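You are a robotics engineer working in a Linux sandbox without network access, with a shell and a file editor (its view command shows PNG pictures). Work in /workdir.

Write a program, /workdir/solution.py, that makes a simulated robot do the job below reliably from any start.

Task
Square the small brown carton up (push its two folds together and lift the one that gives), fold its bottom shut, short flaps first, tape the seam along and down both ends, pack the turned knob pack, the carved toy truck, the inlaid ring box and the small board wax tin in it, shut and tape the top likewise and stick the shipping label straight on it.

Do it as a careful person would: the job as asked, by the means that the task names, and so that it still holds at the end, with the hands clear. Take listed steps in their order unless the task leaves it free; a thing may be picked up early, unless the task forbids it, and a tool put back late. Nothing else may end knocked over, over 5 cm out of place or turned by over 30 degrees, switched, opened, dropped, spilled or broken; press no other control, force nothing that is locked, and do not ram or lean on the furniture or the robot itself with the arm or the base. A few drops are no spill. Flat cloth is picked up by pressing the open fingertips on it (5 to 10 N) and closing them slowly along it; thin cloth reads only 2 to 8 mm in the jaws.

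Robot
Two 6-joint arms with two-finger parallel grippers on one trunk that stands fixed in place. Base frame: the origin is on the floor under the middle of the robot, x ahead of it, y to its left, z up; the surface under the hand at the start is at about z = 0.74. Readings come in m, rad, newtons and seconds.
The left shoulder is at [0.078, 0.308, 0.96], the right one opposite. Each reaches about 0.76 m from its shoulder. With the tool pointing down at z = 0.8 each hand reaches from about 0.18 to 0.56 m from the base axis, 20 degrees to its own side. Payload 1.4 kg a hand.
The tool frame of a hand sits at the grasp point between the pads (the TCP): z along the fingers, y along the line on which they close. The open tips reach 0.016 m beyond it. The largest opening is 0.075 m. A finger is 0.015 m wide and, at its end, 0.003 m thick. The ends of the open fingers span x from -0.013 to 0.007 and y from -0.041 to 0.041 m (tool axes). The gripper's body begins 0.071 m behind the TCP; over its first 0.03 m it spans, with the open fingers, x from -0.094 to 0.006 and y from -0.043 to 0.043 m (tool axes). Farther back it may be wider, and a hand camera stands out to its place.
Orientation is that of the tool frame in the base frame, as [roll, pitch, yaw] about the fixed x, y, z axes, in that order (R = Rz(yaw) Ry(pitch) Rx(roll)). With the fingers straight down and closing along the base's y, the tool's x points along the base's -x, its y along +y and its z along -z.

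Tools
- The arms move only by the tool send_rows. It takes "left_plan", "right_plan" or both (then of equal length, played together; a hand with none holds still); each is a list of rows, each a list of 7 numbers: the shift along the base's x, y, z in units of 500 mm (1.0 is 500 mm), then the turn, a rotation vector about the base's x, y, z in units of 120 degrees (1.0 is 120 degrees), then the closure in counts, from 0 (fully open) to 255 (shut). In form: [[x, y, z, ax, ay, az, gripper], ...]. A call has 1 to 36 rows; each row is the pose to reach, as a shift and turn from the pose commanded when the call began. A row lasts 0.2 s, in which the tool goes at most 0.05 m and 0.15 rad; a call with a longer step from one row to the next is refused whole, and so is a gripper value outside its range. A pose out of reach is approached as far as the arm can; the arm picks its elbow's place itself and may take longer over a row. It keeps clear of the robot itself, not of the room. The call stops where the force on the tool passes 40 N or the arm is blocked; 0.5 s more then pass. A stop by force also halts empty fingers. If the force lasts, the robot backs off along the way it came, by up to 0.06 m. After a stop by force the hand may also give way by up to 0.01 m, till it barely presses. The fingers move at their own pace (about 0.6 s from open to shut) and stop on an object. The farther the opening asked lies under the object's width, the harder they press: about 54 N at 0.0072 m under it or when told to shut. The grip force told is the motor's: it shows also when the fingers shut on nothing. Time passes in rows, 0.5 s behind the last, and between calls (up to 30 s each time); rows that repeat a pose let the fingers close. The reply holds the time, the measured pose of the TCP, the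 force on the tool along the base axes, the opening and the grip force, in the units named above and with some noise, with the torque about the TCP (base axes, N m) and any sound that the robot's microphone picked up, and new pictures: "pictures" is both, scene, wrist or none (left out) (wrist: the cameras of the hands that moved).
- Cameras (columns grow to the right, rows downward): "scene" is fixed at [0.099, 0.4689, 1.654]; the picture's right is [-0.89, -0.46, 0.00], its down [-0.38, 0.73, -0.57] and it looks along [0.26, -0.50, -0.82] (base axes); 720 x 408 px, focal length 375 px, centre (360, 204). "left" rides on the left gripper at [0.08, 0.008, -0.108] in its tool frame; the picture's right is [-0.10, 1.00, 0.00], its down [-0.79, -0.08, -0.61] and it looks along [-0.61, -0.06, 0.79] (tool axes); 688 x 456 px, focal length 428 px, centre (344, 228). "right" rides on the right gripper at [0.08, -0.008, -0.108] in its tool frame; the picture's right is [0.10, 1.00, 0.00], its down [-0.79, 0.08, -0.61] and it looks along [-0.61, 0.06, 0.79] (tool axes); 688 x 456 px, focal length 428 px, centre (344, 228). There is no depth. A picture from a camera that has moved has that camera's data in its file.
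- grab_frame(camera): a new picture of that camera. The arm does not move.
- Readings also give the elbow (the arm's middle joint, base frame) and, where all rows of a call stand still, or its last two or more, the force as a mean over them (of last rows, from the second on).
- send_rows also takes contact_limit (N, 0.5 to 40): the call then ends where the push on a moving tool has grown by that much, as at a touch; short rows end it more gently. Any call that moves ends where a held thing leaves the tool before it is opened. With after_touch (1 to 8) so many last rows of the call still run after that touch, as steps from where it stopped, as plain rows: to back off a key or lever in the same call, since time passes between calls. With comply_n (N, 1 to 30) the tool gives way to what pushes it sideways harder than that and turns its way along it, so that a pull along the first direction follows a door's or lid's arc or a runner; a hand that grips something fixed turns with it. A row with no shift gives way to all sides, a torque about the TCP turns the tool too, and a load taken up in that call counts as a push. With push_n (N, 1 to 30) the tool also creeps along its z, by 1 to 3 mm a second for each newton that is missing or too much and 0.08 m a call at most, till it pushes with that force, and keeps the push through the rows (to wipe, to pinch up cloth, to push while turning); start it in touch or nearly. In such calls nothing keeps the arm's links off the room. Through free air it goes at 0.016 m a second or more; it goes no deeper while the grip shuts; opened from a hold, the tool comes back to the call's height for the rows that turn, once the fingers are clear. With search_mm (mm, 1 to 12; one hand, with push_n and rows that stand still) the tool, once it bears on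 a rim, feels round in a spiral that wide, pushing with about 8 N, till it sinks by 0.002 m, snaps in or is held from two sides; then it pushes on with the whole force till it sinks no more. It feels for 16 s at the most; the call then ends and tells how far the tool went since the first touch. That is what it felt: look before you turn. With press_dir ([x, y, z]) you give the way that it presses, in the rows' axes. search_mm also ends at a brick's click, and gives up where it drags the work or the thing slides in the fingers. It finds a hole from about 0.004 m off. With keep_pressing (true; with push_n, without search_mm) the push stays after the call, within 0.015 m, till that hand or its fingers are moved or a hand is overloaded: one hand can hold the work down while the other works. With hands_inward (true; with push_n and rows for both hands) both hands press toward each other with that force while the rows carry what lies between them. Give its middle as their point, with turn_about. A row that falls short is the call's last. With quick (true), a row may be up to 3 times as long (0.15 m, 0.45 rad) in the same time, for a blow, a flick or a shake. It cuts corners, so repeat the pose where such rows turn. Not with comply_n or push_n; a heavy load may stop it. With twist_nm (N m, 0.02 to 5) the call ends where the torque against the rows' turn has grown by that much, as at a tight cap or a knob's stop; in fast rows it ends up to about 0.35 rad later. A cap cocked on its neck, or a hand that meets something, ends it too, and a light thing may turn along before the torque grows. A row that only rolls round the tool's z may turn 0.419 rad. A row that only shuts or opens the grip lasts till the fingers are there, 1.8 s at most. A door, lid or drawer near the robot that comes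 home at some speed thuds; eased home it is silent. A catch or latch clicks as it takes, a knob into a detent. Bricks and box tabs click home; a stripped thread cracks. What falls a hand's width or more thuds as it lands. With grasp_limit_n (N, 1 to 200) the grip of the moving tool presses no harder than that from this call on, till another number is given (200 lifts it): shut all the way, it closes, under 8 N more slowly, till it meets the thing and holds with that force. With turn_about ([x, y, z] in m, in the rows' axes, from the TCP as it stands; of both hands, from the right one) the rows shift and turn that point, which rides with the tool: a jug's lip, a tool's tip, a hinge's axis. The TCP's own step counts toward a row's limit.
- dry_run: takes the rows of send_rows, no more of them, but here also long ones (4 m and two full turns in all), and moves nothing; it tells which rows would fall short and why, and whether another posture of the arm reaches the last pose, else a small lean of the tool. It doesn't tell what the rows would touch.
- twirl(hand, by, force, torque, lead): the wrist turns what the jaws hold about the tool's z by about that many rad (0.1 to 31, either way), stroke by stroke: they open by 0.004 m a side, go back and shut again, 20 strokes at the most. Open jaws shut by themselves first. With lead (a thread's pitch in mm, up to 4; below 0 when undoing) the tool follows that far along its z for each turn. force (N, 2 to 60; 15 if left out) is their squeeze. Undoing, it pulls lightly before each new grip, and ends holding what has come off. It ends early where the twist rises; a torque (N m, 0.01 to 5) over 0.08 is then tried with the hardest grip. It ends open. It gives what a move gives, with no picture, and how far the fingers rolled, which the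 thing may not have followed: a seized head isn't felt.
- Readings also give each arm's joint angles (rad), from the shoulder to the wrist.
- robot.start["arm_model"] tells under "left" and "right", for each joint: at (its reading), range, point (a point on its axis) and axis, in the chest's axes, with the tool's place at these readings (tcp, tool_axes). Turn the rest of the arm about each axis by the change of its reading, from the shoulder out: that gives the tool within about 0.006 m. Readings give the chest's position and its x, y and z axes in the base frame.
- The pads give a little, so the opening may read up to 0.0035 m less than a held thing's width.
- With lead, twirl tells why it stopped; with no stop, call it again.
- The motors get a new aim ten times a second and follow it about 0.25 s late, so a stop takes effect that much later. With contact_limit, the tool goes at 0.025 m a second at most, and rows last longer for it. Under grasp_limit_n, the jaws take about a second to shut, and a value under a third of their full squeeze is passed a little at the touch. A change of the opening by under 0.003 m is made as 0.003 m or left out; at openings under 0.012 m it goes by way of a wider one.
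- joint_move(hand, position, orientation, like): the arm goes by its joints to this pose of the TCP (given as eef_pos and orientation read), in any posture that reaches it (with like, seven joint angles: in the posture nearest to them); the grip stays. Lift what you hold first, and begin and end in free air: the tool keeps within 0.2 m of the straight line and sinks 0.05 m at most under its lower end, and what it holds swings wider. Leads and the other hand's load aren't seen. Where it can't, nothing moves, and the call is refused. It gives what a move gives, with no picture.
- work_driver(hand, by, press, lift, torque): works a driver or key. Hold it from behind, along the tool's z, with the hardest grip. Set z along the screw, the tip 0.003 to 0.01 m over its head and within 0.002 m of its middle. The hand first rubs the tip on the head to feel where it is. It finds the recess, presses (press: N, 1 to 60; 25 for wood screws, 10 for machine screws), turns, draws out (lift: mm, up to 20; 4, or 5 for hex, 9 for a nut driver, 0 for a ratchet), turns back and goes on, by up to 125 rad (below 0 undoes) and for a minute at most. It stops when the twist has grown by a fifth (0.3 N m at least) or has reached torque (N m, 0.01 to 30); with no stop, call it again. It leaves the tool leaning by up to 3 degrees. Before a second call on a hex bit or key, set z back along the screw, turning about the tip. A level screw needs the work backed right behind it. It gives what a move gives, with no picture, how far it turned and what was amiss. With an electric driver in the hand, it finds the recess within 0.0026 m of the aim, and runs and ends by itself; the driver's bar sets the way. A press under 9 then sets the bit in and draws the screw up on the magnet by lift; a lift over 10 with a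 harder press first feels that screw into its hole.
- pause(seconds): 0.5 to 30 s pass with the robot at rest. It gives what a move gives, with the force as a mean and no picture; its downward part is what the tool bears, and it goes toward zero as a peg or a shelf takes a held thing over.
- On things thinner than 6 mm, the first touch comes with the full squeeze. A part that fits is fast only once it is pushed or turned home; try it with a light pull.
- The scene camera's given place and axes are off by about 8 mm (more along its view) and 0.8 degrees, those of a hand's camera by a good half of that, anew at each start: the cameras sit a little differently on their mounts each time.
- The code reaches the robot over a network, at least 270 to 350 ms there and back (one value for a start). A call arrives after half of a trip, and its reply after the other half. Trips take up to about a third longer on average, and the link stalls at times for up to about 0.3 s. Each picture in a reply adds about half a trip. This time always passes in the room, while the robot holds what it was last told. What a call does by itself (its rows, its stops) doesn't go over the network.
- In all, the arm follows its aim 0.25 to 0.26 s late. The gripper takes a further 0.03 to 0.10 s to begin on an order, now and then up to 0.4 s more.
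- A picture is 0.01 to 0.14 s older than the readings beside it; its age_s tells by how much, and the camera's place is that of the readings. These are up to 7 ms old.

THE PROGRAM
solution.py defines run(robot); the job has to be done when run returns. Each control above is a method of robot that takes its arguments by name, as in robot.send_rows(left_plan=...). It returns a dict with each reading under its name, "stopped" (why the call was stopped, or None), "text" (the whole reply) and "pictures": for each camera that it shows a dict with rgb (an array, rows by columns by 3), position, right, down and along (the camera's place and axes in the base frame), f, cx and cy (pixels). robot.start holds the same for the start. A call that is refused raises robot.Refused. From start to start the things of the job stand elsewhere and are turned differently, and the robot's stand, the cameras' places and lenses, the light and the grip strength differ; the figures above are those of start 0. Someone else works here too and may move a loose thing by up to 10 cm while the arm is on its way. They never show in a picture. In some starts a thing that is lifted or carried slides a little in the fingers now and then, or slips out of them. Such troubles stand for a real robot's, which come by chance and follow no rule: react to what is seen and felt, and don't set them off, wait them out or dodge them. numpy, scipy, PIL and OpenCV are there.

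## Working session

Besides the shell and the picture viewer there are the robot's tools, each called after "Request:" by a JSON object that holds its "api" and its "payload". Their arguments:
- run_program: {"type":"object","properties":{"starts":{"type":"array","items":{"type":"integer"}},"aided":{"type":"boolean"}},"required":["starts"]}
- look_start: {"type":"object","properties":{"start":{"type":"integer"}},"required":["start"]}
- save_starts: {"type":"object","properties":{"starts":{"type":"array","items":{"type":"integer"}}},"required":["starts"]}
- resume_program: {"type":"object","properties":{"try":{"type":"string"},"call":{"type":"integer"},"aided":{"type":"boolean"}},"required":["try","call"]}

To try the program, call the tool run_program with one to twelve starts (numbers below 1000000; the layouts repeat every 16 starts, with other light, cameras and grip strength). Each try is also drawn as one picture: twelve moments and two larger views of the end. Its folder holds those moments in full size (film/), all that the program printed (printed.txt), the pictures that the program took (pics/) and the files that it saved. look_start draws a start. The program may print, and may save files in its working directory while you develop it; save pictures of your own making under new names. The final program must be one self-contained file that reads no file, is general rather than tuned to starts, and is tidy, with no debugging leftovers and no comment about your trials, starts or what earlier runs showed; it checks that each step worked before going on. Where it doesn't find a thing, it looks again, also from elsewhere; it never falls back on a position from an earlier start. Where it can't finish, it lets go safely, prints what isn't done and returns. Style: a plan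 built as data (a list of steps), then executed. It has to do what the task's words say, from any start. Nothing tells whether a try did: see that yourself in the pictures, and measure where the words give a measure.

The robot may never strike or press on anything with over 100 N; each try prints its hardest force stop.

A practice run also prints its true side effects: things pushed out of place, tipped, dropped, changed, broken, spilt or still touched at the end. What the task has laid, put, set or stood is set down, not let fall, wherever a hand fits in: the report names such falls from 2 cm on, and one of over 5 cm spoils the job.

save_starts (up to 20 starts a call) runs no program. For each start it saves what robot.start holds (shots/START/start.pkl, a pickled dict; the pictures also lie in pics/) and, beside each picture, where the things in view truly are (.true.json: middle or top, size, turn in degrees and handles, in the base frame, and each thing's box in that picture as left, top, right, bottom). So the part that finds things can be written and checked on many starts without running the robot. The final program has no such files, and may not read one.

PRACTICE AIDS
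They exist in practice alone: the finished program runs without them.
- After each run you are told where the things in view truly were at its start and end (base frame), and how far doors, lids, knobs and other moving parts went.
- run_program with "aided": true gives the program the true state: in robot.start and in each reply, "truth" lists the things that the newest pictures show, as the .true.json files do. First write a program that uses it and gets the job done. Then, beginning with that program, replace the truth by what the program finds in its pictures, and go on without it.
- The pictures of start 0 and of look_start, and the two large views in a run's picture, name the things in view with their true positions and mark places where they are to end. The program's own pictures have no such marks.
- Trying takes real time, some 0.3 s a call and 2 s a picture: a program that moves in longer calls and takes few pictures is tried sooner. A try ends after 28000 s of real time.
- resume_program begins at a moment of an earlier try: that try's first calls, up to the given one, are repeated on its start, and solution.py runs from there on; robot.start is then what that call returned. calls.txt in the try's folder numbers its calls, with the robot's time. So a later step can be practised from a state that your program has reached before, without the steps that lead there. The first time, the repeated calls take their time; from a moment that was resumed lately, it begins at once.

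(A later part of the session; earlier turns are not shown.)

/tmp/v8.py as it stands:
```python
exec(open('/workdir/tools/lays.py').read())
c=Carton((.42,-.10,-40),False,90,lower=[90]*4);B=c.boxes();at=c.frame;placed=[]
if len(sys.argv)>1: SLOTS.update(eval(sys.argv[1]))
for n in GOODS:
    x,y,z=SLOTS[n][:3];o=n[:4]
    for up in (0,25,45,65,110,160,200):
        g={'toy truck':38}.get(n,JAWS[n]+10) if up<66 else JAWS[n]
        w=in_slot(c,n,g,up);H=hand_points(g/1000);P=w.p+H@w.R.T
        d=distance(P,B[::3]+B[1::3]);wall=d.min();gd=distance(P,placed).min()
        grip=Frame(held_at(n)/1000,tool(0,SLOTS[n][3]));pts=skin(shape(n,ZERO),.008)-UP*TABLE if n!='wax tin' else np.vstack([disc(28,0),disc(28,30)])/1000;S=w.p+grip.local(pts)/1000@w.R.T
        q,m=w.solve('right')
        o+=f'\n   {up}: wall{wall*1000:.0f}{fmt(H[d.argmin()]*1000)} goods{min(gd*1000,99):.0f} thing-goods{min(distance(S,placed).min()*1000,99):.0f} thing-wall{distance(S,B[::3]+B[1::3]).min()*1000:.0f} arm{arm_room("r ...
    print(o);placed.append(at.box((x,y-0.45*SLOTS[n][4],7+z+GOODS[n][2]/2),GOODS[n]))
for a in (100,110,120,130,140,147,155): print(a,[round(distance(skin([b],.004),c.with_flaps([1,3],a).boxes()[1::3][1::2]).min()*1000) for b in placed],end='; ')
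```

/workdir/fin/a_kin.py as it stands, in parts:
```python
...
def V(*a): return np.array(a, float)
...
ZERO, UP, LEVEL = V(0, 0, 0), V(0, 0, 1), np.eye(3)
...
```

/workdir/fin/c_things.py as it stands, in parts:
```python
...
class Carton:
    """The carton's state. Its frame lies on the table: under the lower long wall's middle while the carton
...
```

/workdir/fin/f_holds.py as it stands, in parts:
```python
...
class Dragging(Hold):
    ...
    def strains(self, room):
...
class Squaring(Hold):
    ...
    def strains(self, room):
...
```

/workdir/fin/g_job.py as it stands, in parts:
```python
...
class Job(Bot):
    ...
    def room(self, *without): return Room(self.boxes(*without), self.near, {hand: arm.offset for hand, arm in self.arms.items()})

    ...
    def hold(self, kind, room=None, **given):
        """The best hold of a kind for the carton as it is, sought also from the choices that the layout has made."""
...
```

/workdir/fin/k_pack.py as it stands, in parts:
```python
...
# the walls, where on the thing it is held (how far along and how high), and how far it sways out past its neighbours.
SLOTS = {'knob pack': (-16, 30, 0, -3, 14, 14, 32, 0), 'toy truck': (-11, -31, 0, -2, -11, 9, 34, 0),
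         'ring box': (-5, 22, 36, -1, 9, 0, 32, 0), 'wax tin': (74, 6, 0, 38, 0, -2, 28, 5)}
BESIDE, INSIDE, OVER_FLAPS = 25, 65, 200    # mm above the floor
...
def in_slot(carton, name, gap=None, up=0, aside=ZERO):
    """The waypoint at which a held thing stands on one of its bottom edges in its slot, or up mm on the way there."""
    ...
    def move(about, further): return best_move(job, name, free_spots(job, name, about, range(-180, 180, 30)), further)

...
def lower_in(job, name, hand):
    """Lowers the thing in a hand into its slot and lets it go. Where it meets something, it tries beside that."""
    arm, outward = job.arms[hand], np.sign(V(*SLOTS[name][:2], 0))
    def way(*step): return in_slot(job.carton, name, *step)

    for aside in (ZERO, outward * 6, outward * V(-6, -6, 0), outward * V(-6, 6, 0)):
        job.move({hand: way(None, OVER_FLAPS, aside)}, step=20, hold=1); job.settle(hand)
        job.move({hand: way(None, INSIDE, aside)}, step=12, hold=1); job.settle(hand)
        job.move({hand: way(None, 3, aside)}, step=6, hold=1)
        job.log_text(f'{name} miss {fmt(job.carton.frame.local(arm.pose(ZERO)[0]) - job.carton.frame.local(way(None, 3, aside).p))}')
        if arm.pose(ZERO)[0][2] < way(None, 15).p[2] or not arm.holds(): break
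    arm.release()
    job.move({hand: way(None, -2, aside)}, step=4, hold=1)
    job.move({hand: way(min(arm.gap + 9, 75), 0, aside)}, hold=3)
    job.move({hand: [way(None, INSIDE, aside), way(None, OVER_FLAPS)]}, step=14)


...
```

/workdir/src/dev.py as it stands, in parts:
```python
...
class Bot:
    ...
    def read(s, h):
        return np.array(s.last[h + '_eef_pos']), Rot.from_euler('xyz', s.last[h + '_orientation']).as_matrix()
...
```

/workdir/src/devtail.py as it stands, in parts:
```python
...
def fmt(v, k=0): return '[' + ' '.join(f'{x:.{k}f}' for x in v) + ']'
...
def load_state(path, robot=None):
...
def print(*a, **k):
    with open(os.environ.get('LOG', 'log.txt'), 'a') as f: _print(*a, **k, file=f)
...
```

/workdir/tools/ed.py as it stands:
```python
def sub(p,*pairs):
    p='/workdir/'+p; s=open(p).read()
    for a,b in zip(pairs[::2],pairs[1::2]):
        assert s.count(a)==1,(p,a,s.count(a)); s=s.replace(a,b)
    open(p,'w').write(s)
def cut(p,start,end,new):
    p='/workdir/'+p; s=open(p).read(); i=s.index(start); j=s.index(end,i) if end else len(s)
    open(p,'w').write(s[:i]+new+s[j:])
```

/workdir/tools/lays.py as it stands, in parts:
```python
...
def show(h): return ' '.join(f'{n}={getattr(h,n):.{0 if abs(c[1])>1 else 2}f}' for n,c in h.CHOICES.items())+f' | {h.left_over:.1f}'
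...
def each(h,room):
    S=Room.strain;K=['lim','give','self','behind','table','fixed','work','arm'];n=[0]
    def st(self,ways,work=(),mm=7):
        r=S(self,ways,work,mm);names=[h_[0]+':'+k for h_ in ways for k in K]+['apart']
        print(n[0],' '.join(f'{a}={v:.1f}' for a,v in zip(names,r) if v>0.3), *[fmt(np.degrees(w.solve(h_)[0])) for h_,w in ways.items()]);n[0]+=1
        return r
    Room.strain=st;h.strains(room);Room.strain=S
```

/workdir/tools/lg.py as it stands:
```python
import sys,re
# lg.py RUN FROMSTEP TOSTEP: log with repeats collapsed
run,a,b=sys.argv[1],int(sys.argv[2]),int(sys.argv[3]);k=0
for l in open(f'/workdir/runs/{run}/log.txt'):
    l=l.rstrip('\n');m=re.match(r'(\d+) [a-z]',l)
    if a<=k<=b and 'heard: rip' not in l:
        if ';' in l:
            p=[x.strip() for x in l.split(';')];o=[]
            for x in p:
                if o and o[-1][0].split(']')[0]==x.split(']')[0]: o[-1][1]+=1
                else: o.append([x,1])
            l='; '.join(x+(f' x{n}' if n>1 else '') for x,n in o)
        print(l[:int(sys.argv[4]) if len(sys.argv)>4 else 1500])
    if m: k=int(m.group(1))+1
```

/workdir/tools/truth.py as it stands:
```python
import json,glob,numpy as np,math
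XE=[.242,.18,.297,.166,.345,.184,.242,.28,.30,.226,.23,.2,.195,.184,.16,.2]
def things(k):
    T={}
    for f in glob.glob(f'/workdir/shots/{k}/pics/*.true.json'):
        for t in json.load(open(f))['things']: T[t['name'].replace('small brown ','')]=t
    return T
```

```bash
cd /workdir && cat > /tmp/e3.py <<'E'
exec(open('/workdir/tools/ed.py').read())
sub('fin/k_pack.py',"""{'knob pack': (-16, 30, 0, -3, 14, 14, 32, 0), 'toy truck': (-11, -31, 0, -2, -11, 9, 34, 0),
         'ring box': (-5, 22, 36, -1, 9, 0, 32, 0), 'wax tin': (74, 6, 0, 38, 0, -2, 28, 5)}""",
"""{'knob pack': (-16, 42, 0, -4, 22, 12, 32, 0), 'toy truck': (-14, -20, 0, -2, 0, 7, 34, 0),
         'ring box': (-4, 26, 36, -1, 13, 0, 32, 0), 'wax tin': (74, 20, 0, 38, 12, -2, 28, 3)}""",
'''    arm, outward = job.arms[hand], np.sign(V(*SLOTS[name][:2], 0))
    def way(*step): return in_slot(job.carton, name, *step)

    for aside in (ZERO, outward * 6, outward * V(-6, -6, 0), outward * V(-6, 6, 0)):
''','''    arm, outward = job.arms[hand], np.sign(V(*SLOTS[name][:2], 0))
    def way(*step): return in_slot(job.carton, name, *step)

    for aside in outward * V((0, 0, 0), (3, 6, 0), (5, -6, 0)):
''',
"job.move({hand: way(None, 3, aside)}, step=6, hold=1)","job.move({hand: [way(None, BESIDE, aside), way(None, 3, aside)]}, step=6, hold=1)",
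"[way(None, INSIDE, aside), way(None, OVER_FLAPS)]","[way(None, BESIDE, aside), way(None, INSIDE, aside), way(None, OVER_FLAPS)]")
E
python3 /tmp/e3.py; python3 /tmp/v8.py | grep -v " 45:\| 160:\| 200:"
```

```text
knob
   0: wall5[-63 59 -40] goods99 thing-goods99 thing-wall12 arm9 q0.85
   25: wall5[-63 59 -40] goods99 thing-goods99 thing-wall12 arm23 q0.82
   65: wall5[-63 59 -40] goods99 thing-goods99 thing-wall12 arm56 q0.76
   110: wall22[-39 38 -16] goods99 thing-goods99 thing-wall21 arm105 q0.64
toy 
   0: wall6[-56 -49 -54] goods3 thing-goods6 thing-wall33 arm3 q0.66
   25: wall6[-56 -49 -54] goods9 thing-goods6 thing-wall33 arm21 q0.63
   65: wall6[-56 -49 -54] goods47 thing-goods30 thing-wall33 arm57 q0.55
   110: wall20[6 -44 -40] goods94 thing-goods74 thing-wall41 arm107 q0.46
ring
   0: wall6[-63 61 -40] goods12 thing-goods-2 thing-wall24 arm44 q0.70
   25: wall6[-63 61 -40] goods32 thing-goods18 thing-wall24 arm63 q0.67
   65: wall8[-63 61 -40] goods65 thing-goods51 thing-wall24 arm92 q0.61
   110: wall28[6 40 -16] goods99 thing-goods87 thing-wall29 arm127 q0.52
wax 
   0: wall3[-93 -63 -71] goods9 thing-goods15 thing-wall8 arm21 q0.94
   25: wall3[-93 -63 -71] goods18 thing-goods22 thing-wall4 arm31 q0.94
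   65: wall5[6 63 -40] goods46 thing-goods29 thing-wall4 arm59 q0.91
   110: wall13[6 58 -40] goods71 thing-goods44 thing-wall11 arm98 q0.81
100 [45, 43, 9, 52]; 110 [32, 30, 8, 39]; 120 [20, 18, 13, 26]; 130 [9, 7, 20, 16]; 140 [4, 0, 29, 6]; 147 [10, 6, 36, 1]; 155 [19, 15, 46, -2]; 
```

```bash
cd /workdir && for s in 24 26 27 28 30 31 32 36 37 41; do echo "== $s $(grep layout runs/099_start$s/log.txt)"; python3 tools/lg.py 099_start$s 7 7 120 | grep -v "Turning\|Tipping.*| 0" | sed "s/ n[0-9]* sk.*err/ err/; s/'//g" | tr -d '\n' | sed 's/  */ /g' | cut -c1-900; echo; done
```

```text
== 24   layout [458 -138 -80] [412 -83 -42] [426 -76 -84] [426 -79 -96] [0.9]
 [[-2 -1], [-9 -1]] [[-2 -1], [-7 0]] [[-2 -1], [-6 1]] see #302 [417 -76 -52] 0.78 err[-7 -6 0]1 [[-0 -2], [-3 0]] see #319 [420 -79 -73] 0.91 err[-7 -6 0]0 [[0 -5], [-5 -3]] [[0 -4], [-4 -3]] [[0 -4], [-3 -2]] see #339 [421 -80 -73] 0.88 err[-5 -7 0]0 [[-2 -5], [-4 -2]] see #355 [420 -80 -74] 0.82 err[-4 -7 0]0 see #375 [420 -77 -97] 0.75 err[1 -9 0]07 lay it on its side #375 cpu26 real1333 m268 

== 26   layout [442 -122 -69] [415 -87 -42] [431 -71 -82] [429 -65 -89] [0.3]
 [[1 -1], [-5 -1]] [[1 -1], [-5 -1]] see #331 [426 -75 -71] 0.95 err[-0 -9 0]0 [[5 -4], [-5 -2]] [[-7 -7], [8 -1]] [[-6 -6], [7 -1]] see #352 [422 -73 -77] 0.84 err[0 -10 0]-0 see #372 [432 -64 -88] 0.78 err[4 -10 0]-17 lay it on its side #372 cpu13 real1411 m262 

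== 27   layout [460 -239 -112] [402 -89 -44] [396 -95 -87] [373 -100 -91] [9.8 5.5 1.3]
 [[-4 -2], [-2 2]] see #279 [395 -95 -60] 0.86 err[2 14 0]0 [[-3 -3], [2 0]] see #296 [391 -104 -81] 0.75 err[-2 14 0]2 see #315 [368 -99 -90] 0.84 err[-4 12 0]17 lay it on its side #315 cpu14 real1264 m268 

== 28   layout [464 -176 -81] [409 -102 -45] [422 -111 -87] [420 -116 -94] [1.7]
 [[-2 2], [2 6]] [[-2 2], [2 6]] [[-2 2], [2 5]] see #331 [423 -123 -81] 0.85 err[-3 -2 0]-0 see #350 [413 -114 -93] 0.84 err[1 -7 0]-07 lay it on its side #350 cpu7 real1249 m268 

== 30   layout [450 -94 -90] [409 -90 -43] [438 -58 -79] [454 -49 -91] [1.3]
 [[-1 -10], [-7 -10]] [[-1 -9], [-5 -10]] [[-7 -1], [0 -6]] see #306 [430 -61 -68] 0.68 err[-5 -6 0]-1 [[-2 -6], [-4 -1]] [[-2 -6], [-4 -1]] [[-1 -5], [-4 -1]] see #326 [435 -60 -72] 0.72 err[-4 -3 0]-1 see #344 [443 -46 -92] 0.77 err[-3 -7 0]-07 lay it on its side #344 cpu18 real1339 m274 

== 31   layout [446 -97 -76] [413 -90 -44] [424 -78 -86] [418 -73 -98] [0.7]
 [[-3 -4], [0 2]] see #440 [417 -82 -51] 0.92 err[-4 -7 0]-1 [[-1 -2], [2 -2]] see #457 [422 -68 -78] 0.91 err[-0 -7 0]-1 see #475 [339 -57 -95] 0.67 err[4 -6 0]-27 lay it on its side #475 cpu16 real1598 m268 

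== 32   layout [444 -96 -70] [411 -77 -41] [432 -61 -78] [438 -58 -89] [1.3]
 [[3 -2], [-5 -6]] [[2 -2], [-4 -5]] [[2 -2], [-5 -4]] see #305 [428 -68 -71] 0.89 err[1 5 0]0 see #323 [440 -53 -87] 0.78 err[-3 5 0]27 lay it on its side #323 cpu10 real1246 m279 

== 36   layout [488 -96 -88] [426 -94 -45] [449 -78 -82] [458 -71 -91] [0.7]
 [[-1 -2], [-10 -1]] [[-2 -2], [-7 -2]] [[-2 -1], [-5 -1]] see #436 [439 -86 -65] 0.84 err[-2 2 0]-1 [[5 -1], [-10 -2]] [[1 -3], [-7 -2]] [[0 -3], [-6 -1]] see #457 [441 -82 -67] 0.91 err[-3 1 0]-0 [[-0 -5], [-9 -2]] [[-1 -4], [-8 -2]] [[-0 -4], [-7 -1]] see #476 [442 -82 -69] 0.76 err[-3 1 0]-1 [[1 -5], [-8 -1]] [[1 -4], [-6 -1]] [[1 -4], [-6 -1]]#487 NOTE None [left hand out of reach, approached as far as the arm can: row 16 (row 16: the arm would meet the other #488 realigned left#489 NOTE None [left hand out of reach, approached as far as the arm can: row 1 (row 1: the arm would meet the other ar #490 realigned left#491 NOTE None [left hand out of reach, approached as far as the arm can: row 1 (row 1: the arm would meet the other ar #492 realigned left see #500 [443 -81 -70] 0.88 err[-3 1 0]-1 [[3 -5], [-7 -3]] [[1 -5], [-7 -2]] [[-4 -5], [-4 -1]] see #521 [444 -80 -70] 0.90 err[-2 1

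== 37   layout [423 -148 -64] [415 -99 -43] [429 -112 -87] [426 -113 -93] [0.8]
 [[-7 -1], [-7 4]] [[-6 -1], [-6 3]] [[-5 -0], [-5 3]] see #337 [426 -110 -58] 0.88 err[4 7 0]0 [[2 -2], [-5 0]] see #354 [428 -116 -78] 0.92 err[1 6 0]-0 see #374 [357 -110 -93] 0.73 err[4 5 0]-17 lay it on its side #374 cpu12 real1375 m273 

== 41   layout [479 -167 -88] [406 -60 -40] [407 -61 -82] [387 -64 -87] [0.5]
 [[1 -2], [-8 -3]] [[1 -2], [-7 -3]] [[-1 -2], [-2 1]] see #269 [405 -58 -54] 0.75 err[-10 2 0]2 [[-1 -5], [-5 -1]] see #284 [407 -63 -75] 0.80 err[-10 -4 0]2 see #303 [380 -60 -87] 0.66 err[-7 -6 0]27 lay it on its side #303 cpu11 real1090 m273 
```

```bash
cd /workdir && for s in 24 26 27 28 29 30 31 32 35 36 37 41; do echo "== $s $(grep layout runs/099_start$s/log.txt | cut -c1-28) from $(grep -m1 ' see ' runs/099_start$s/log.txt | cut -c10-30)"; python3 tools/lg.py 099_start$s 2 2 120 | grep "see #\|\['\[\|^  Squaring\|TROUB" | sed "s/ n[0-9]*\( sk[0-9]*\)\?.*err.*/\1/; s/'//g; s/Squaring.*|/Sq/; s/see #[0-9]*//" | tr -d '\n' | sed 's/  */ /g' | cut -c1-700; echo; done
```

```text
== 24   layout [458 -138 -80] [412 from  [471 -113 -97] 0.89 
 [[1 1], [25 6]] [[-3 -3], [6 1]] [[-5 -4], [-5 -1]] [465 -135 -83] 0.87 Sq 1.2 [466 -133 -89] 0.81 sk91

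== 26   layout [442 -122 -69] [415 from  [436 -167 2] 0.91 n1
 [[-0 13], [-27 -16]] [[-0 8], [-19 -10]] TROUBLE #75 square: stopped in row 3 (right hand): the arm was blocked (hand on something outside) [418 -154 -18] 0.87 [[3 9], [-23 -13]] [[-1 3], [-14 -8]] [[-3 0], [-3 -1]] [409 -140 -35] 0.87 [[18 -2], [-19 -10]] [[-8 -5], [-9 -4]] [[-8 -4], [-7 -3]] [446 -124 -62] 0.97 Sq 0.4 Sq 0.4 [452 -113 -62] 0.87 sk90

== 27   layout [460 -239 -112] [40 from  [330 -216 -84] 0.91 
 [[2 2], [18 0]] [[-5 -1], [1 2]] [[-5 -0], [0 2]] [456 -245 -111] 0.92 Sq 0.1 [463 -241 -110] 0.74 sk91

== 28   layout [464 -176 -81] [409 from  [356 -193 -1] 0.91 n
 [[-8 7], [-15 -8]] [[-6 5], [-12 -7]] [[-4 3], [-6 -3]] [331 -196 -17] 0.95 [[6 -4], [12 -1]] [[6 -4], [11 -1]] [[5 -4], [11 -1]] [403 -173 -45] 0.92 [[-3 -5], [-8 -3]] [[-2 -4], [-6 -3]] [[-1 -2], [-5 -2]] [460 -176 -76] 0.94 Sq 4.5 [[-1 -4], [-0 0]] [470 -171 -81] 0.94 Sq 2.4 [473 -173 -83] 0.88 sk90

== 29   layout [413 -233 -72] [405 from  [408 -206 -75] 0.98 
 Sq 6.6 [[-0 -13], [10 -8]] [[1 -13], [10 -7]] [[1 -12], [9 -7]] [412 -227 -74] 0.91 Sq 3.2 [397 -148 -69] 0.48 [397 -147 -68] 0.32 [396 -144 -69] 0.37 TROUBLE #152 square: the carton is not to be seen as it should be [422 -233 -77] 0.09 sk90 [424 -230 -69] 0.09 sk97 [428 -231 -69] 0.10 sk91 TROUBLE #188 see_carton: the carton is not to be seen as it should be

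== 30   layout [450 -94 -90] [409  from  [308 -75 -58] 0.94 n
 [[10 -6], [6 1]] [[-5 -3], [1 2]] [[-5 -2], [0 2]] [442 -96 -87] 0.72 Sq 1.7 [[9 -3], [3 1]] [[8 -3], [3 0]] [[-6 -3], [4 -1]] [451 -96 -90] 0.85 Sq 0.4 [456 -94 -90] 0.86 sk91

== 31   layout [446 -97 -76] [413  from  [428 -95 -101] 0.99 
 [[-5 4], [34 1]] [[-6 5], [-42 1]] [[-6 5], [-38 -1]] [448 -94 -85] 0.95 Sq 3.6 [[-3 1], [24 1]] [[-2 3], [-6 3]] [[-2 3], [-7 2]] [452 -95 -81] 0.90 Sq 3.6 [[-4 1], [11 2]] [[-4 1], [10 2]] [[-3 1], [7 2]] [452 -95 -81] 0.93 Sq 3.4 [[-5 -0], [9 3]] [[-4 -0], [8 2]] [[-4 -0], [6 2]] [450 -97 -80] 0.96 Sq 2.5 [[-2 3], [9 1]] [[-2 2], [9 2]] [[-1 2], [7 1]] [452 -96 -80] 0.89 Sq 2.9 [[-3 3], [8 1]] [[-3 2], [8 1]] [[-3 2], [7 1]] [451 -96 -80] 0.92 Sq 2.6 [[-4 1], [8 1]] [[-4 1], [7 1]] [[-3 0], [7 1]] [451 -96 -79] 0.91 Sq 2.3 [[-2 2], [7 1]] [[-2 2], [7 1]] [[-2 2], [7 1]] [447 -101 -78] 0.99 TROUBLE #234 square: the carton does not slide into place [447 -102 -78] 0.92 Sq 1.8 [450 -93 -78] 

== 32   layout [444 -96 -70] [411  from  [513 -216 -88] 0.96 
 [[-9 4], [-5 9]] [[-9 4], [-5 8]] [[-8 4], [-5 7]] [453 -104 -71] 1.00 Sq 1.4 [[-11 4], [-6 11]] [[-10 4], [-5 9]] [[-9 4], [-4 8]] [450 -101 -71] 0.95 Sq 0.3 [451 -95 -70] 0.86 sk90

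== 35   layout [417 -281 -85] [402 from  [301 -245 -66] 0.93 
 [[2 -8], [9 -1]] [[2 -8], [8 -1]] [[1 -7], [7 -0]] [421 -288 -82] 0.84 Sq 0.9 [429 -274 -79] 0.88 sk86

== 36   layout [488 -96 -88] [426  from  [551 -216 -120] 0.96
 [[-9 2], [-6 8]] [[-9 1], [-6 8]] [[-6 -2], [-5 4]] [498 -101 -91] 0.99 Sq 0.0 Sq 0.0 [501 -95 -90] 0.81 sk90

== 37   layout [423 -148 -64] [415 from  [370 -212 -100] 0.96
 [[-10 2], [24 14]] [[-12 -4], [-2 1]] [[-9 -3], [-3 1]] [432 -143 -68] 0.85 Sq 4.4 [[-7 -6], [2 0]] [[-6 -5], [2 0]] [[-2 -3], [2 2]] [429 -148 -66] 0.80 Sq 3.2 [436 -146 -70] 0.92 sk89

== 41   layout [479 -167 -88] [406 from  [457 -122 -93] 0.98 
 [[2 -13], [15 -9]] [[3 1], [5 2]] [[3 1], [4 3]] [478 -165 -89] 0.91 Sq 0.2 [481 -160 -88] 0.83 sk92
```

```bash
cd /workdir && cat > /tmp/x5.py <<'E'
exec(open('/workdir/tools/lays.py').read())
for s,f,spot in ((29,'fail',(412,-227,-74)),(37,'s3',(429,-148,-66)),(31,'s3',(452,-95,-81)),(28,'s3',(460,-176,-76)),(24,'s3',(465,-135,-83))):
    job=load_state(f'/workdir/runs/099_start{s}/{f}.pkl');job.carton=Carton(V(*spot)/V(1000,1000,1));job.log_hold=lambda h:None
    h=job.hold(Squaring);print('==',s,show(h),'near',job.near);room=job.room('carton')
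    each(h,room);r=h.strains(room);print(fmt(r[:2],1),fmt(r[2+17:-17:18],1))
E
python3 /tmp/x5.py; python3 tools/lg.py 099_start29 2 2 400 | head -30
```

```text
== 29 pin_x=-35 az=31 tilt=29 fold_az=159 fold_tilt=26 | 3.0 near 0.1820000000000001
0  [72 66 57 31 103 -8] [-32 66 56 70 67 -50]
1 l:work=0.6 [72 66 57 31 103 -8] [-17 31 87 68 65 -35]
2  [72 66 57 31 103 -8] [-8 23 102 56 64 -25]
3 l:work=0.9 apart=0.5 [72 66 57 31 103 -8] [-3 23 109 47 64 -19]
4 l:self=0.7 [74 64 56 35 104 -6] [-25 42 72 75 66 -43]
[0.0 0.0] [0.0 0.0 1.3 3.0]
== 37 pin_x=-5 az=49 tilt=35 fold_az=154 fold_tilt=23 | 2.9 near 0.19400000000000012
0 r:lim=0.5 [72 67 57 34 118 -3] [-18 66 55 66 68 -44]
1  [72 67 57 34 118 -3] [-3 33 82 65 67 -28]
2  [72 67 57 34 118 -3] [6 27 95 54 68 -18]
3  [72 67 57 34 118 -3] [10 27 102 46 68 -13]
4 l:lim=0.5 l:self=0.8 [74 66 55 38 118 -1] [-11 44 69 71 68 -36]
[0.0 0.0] [0.0 0.0 2.0 2.9]
== 31 pin_x=-16 az=78 tilt=33 fold_az=180 fold_tilt=29 | 3.4 near 0.22600000000000015
0  [69 55 82 27 120 -20] [-17 62 67 65 64 -29]
1  [69 55 82 27 120 -20] [1 37 79 68 61 -10]
2  [69 55 82 27 120 -20] [10 36 85 58 61 1]
3  [69 55 82 27 120 -20] [15 38 89 51 61 6]
4  [71 52 83 31 121 -17] [-8 44 73 73 62 -20]
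[0.0 0.0] [0.0 0.0 0.6 3.4]
== 28 pin_x=-34 az=65 tilt=35 fold_az=155 fold_tilt=27 | 5.0 near 0.1780000000000001
0  [71 67 57 36 120 -14] [-25 66 57 65 64 -41]
1  [71 67 57 36 120 -14] [-10 34 82 63 63 -24]
2  [71 67 57 36 120 -14] [-1 29 94 52 63 -13]
3  [71 67 57 36 120 -14] [4 29 100 43 64 -8]
4  [73 65 57 40 121 -11] [-18 44 70 70 63 -33]
[0.0 0.0] [1.8 0.0 1.8 5.0]
== 24 pin_x=-25 az=75 tilt=35 fold_az=181 fold_tilt=29 | 1.5 near 0.2780000000000002
0  [69 59 76 26 120 -22] [-22 67 57 71 65 -32]
1  [69 59 76 26 120 -22] [-5 40 75 72 62 -14]
2  [69 59 76 26 120 -22] [4 38 83 61 61 -3]
3  [69 59 76 26 120 -22] [9 39 87 54 61 2]
4  [71 56 77 30 121 -20] [-14 48 66 78 63 -23]
[0.0 0.0] [1.4 1.4 1.5 1.4]
  Squaring -13 33 29 199 17 | 6.6
  Dragging -0.01 -0.02 -1 -83 2 24 2 140 -20 8 0 | 0.1
  ring #40 0.0 l0[352 35 -103][357 100 -103]
  gun #56 0.0 r0[356 -587 6][377 -640 -20]
  Dragging -0.01 -0.02 -1 -83 2 24 2 140 -20 8 0 | 0.1
  ['[-0 -13]', '[10 -8]']
  ['[1 -13]', '[10 -7]']
  ['[1 -12]', '[9 -7]']
  see #92 [412 -227 -74] 0.91 n5 err[9 -13 -0]-2
  Squaring -23 31 32 158 28 | 3.2
  ledge -121 [3.7 3.9 3.8 3.7 3.6 3.6 3.3 6.5 6.5 6.3]
    0 4.5
  see #128 [397 -148 -69] 0.48 n3 err[11 -11 -0]-2
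  see #139 [397 -147 -68] 0.32 n8 err[11 -11 -0]-1
  see #150 [396 -144 -69] 0.37 n13 err[8 -10 -0]-2
  TROUBLE #152 square: the carton is not to be seen as it should be
  see #164 [422 -233 -77] 0.09 n5 sk90 [-0 1 -0 -0] err[101 -4 -0]-10
  see #175 [424 -230 -69] 0.09 n10 sk97 [10 -2 -0 -4] err[98 -16 -0]-2
  see #186 [428 -231 -69] 0.10 n15 sk91 [4 -0 0 -1] err[101 -12 -0]-2
  TROUBLE #188 see_carton: the carton is not to be seen as it should be
2 square the carton up #188 cpu36 real839 m286 
```

```bash
cd /workdir && for r in runs/09[2-9]_start*; do [ -f $r/log.txt ] && grep -A2 "ledge" $r/log.txt | grep -v "^--" | sed 's/ n[0-9]* / /; s/err.*//; s/see #[0-9]*//' | tr -d '\n' | sed "s/  */ /g; s/^/$(basename $r | sed 's/_start/ /') /" | cut -c1-230 | grep . ; done; grep -h "Squaring" runs/099*/log.txt | sort | uniq | head -0
```

```text
094 16  ledge -115 [2.6 6.8 2.5 2.5 2.6 2.3 2.6 2.4 2.4 3.5 4.5 4.8 8.8] 2 2.7 #163 NOTE stopped in row 4 (left hand): the arm was blocked (arm near the robot's body); the command []
094 17  ledge -117 [2.7 3.1 2.8 2.5 2.8 2.4 2.6 2.4 2.5 4.1 5.1 8.9] 2 1.3 [448 -235 -92] 0.80 sk91 [0 2 -3 2] 
094 18  ledge -125 [5.0 4.9 5.0 5.2 5.0 6.7 7.6 7.8] 0 5.9 [471 -96 -87] 0.90 sk90 [-2 1 0 1] 
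094 20  ledge -119 [3.9 3.9 4.1 3.8 3.7 3.8 3.8 5.1 7.0 6.6 11.5] 2 4.6 [498 -85 -86] 0.89 sk90 [-1 2 1 -0] 
094 21  ledge -115 [-0.9 -0.5 -0.7 -0.6 -0.6 -0.4 -0.5 -0.6 -0.7 0.5 2.3 2.1 2.3] 0 -0.4 #158 NOTE None ['left hand out of reach, approached as far as the arm can: row 2 (row 2: the arm would meet the other arm; short by 0.011']
094 22  ledge -119 [3.4 3.7 3.7 3.7 3.6 3.8 3.6 3.5 5.9 6.2 11.5] 2 3.5 [459 -200 -96] 0.86 sk91 [0 -2 -2 -1] 
094 23  ledge -119 [2.3 2.2 2.1 2.5 2.4 2.5 2.2 2.1 4.3 4.6 9.2] 3.5 1.5 [467 -107 -82] 0.84 sk91 [-1 1 -3 -0] 
099 24  ledge -121 [2.7 2.6 3.0 2.8 2.6 2.6 2.4 3.7 5.2 9.6] 2 1.5 [466 -133 -89] 0.81 sk91 [1 3 2 1] 
099 26  ledge -119 [2.3 2.3 2.3 2.1 2.4 2.5 2.3 3.6 4.8 4.9 4.7] 0 1.6 #161 NOTE None ['left hand out of reach, approached as far as the arm can: row 4 (row 4: the arm would meet the other arm; short by 0.024']
099 27  ledge -121 [0.9 1.3 1.4 1.2 1.1 1.3 1.4 1.2 4.0 8.2] 2 1.1 [463 -241 -110] 0.74 sk91 [-1 2 1 0] 
099 28  ledge -121 [1.0 1.3 1.1 1.2 1.1 0.8 1.0 2.7 3.5 7.9] 2 0.7 [473 -173 -83] 0.88 sk90 [-6 1 -0 2] 
099 29  ledge -121 [3.7 3.9 3.8 3.7 3.6 3.6 3.3 6.5 6.5 6.3] 0 4.5 [397 -148 -69] 0.48 
099 30  ledge -117 [1.3 1.1 1.1 1.1 1.3 1.2 0.9 1.0 1.2 2.8 3.7 7.8] 2 1.8 [456 -94 -90] 0.86 sk91 [-2 1 -0 -0] 
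099 31  ledge -119 [7.0 6.9 7.3 7.3 6.8 6.9 6.9 7.0 8.7 9.6 9.9] 0 7.5 [450 -93 -78] 0.94 sk90 [0 1 -2 2] 
099 32  ledge -123 [5.4 5.3 5.3 5.5 5.4 5.4 6.7 6.7 8.1] 0 5.7 [451 -95 -70] 0.86 sk90 [-2 1 4 1] 
099 35  ledge -121 [-4.9 -5.0 -5.1 -5.1 -4.9 -5.3 -5.2 -2.2 -2.2 1.8] 3.5 -5.0 [429 -274 -79] 0.88 sk86 [1 -0 -0 2] 
099 36  ledge -119 [2.3 2.1 2.1 2.7 2.1 2.2 2.3 2.1 4.4 5.1 8.8] 2 3.3 [501 -95 -90] 0.81 sk90 [5 -0 2 0] 
099 37  ledge -117 [5.8 5.8 5.6 5.9 5.8 5.5 5.7 5.7 5.6 8.8 8.2 8.2] 0 5.8 [436 -146 -70] 0.92 sk89 [2 -0 2 0] 
099 41  ledge -119 [1.2 1.1 1.1 1.1 0.9 1.1 0.9 0.8 2.0 4.0 8.6] 2 0.3 [481 -160 -88] 0.83 sk92 [3 1 -2 0] 
```

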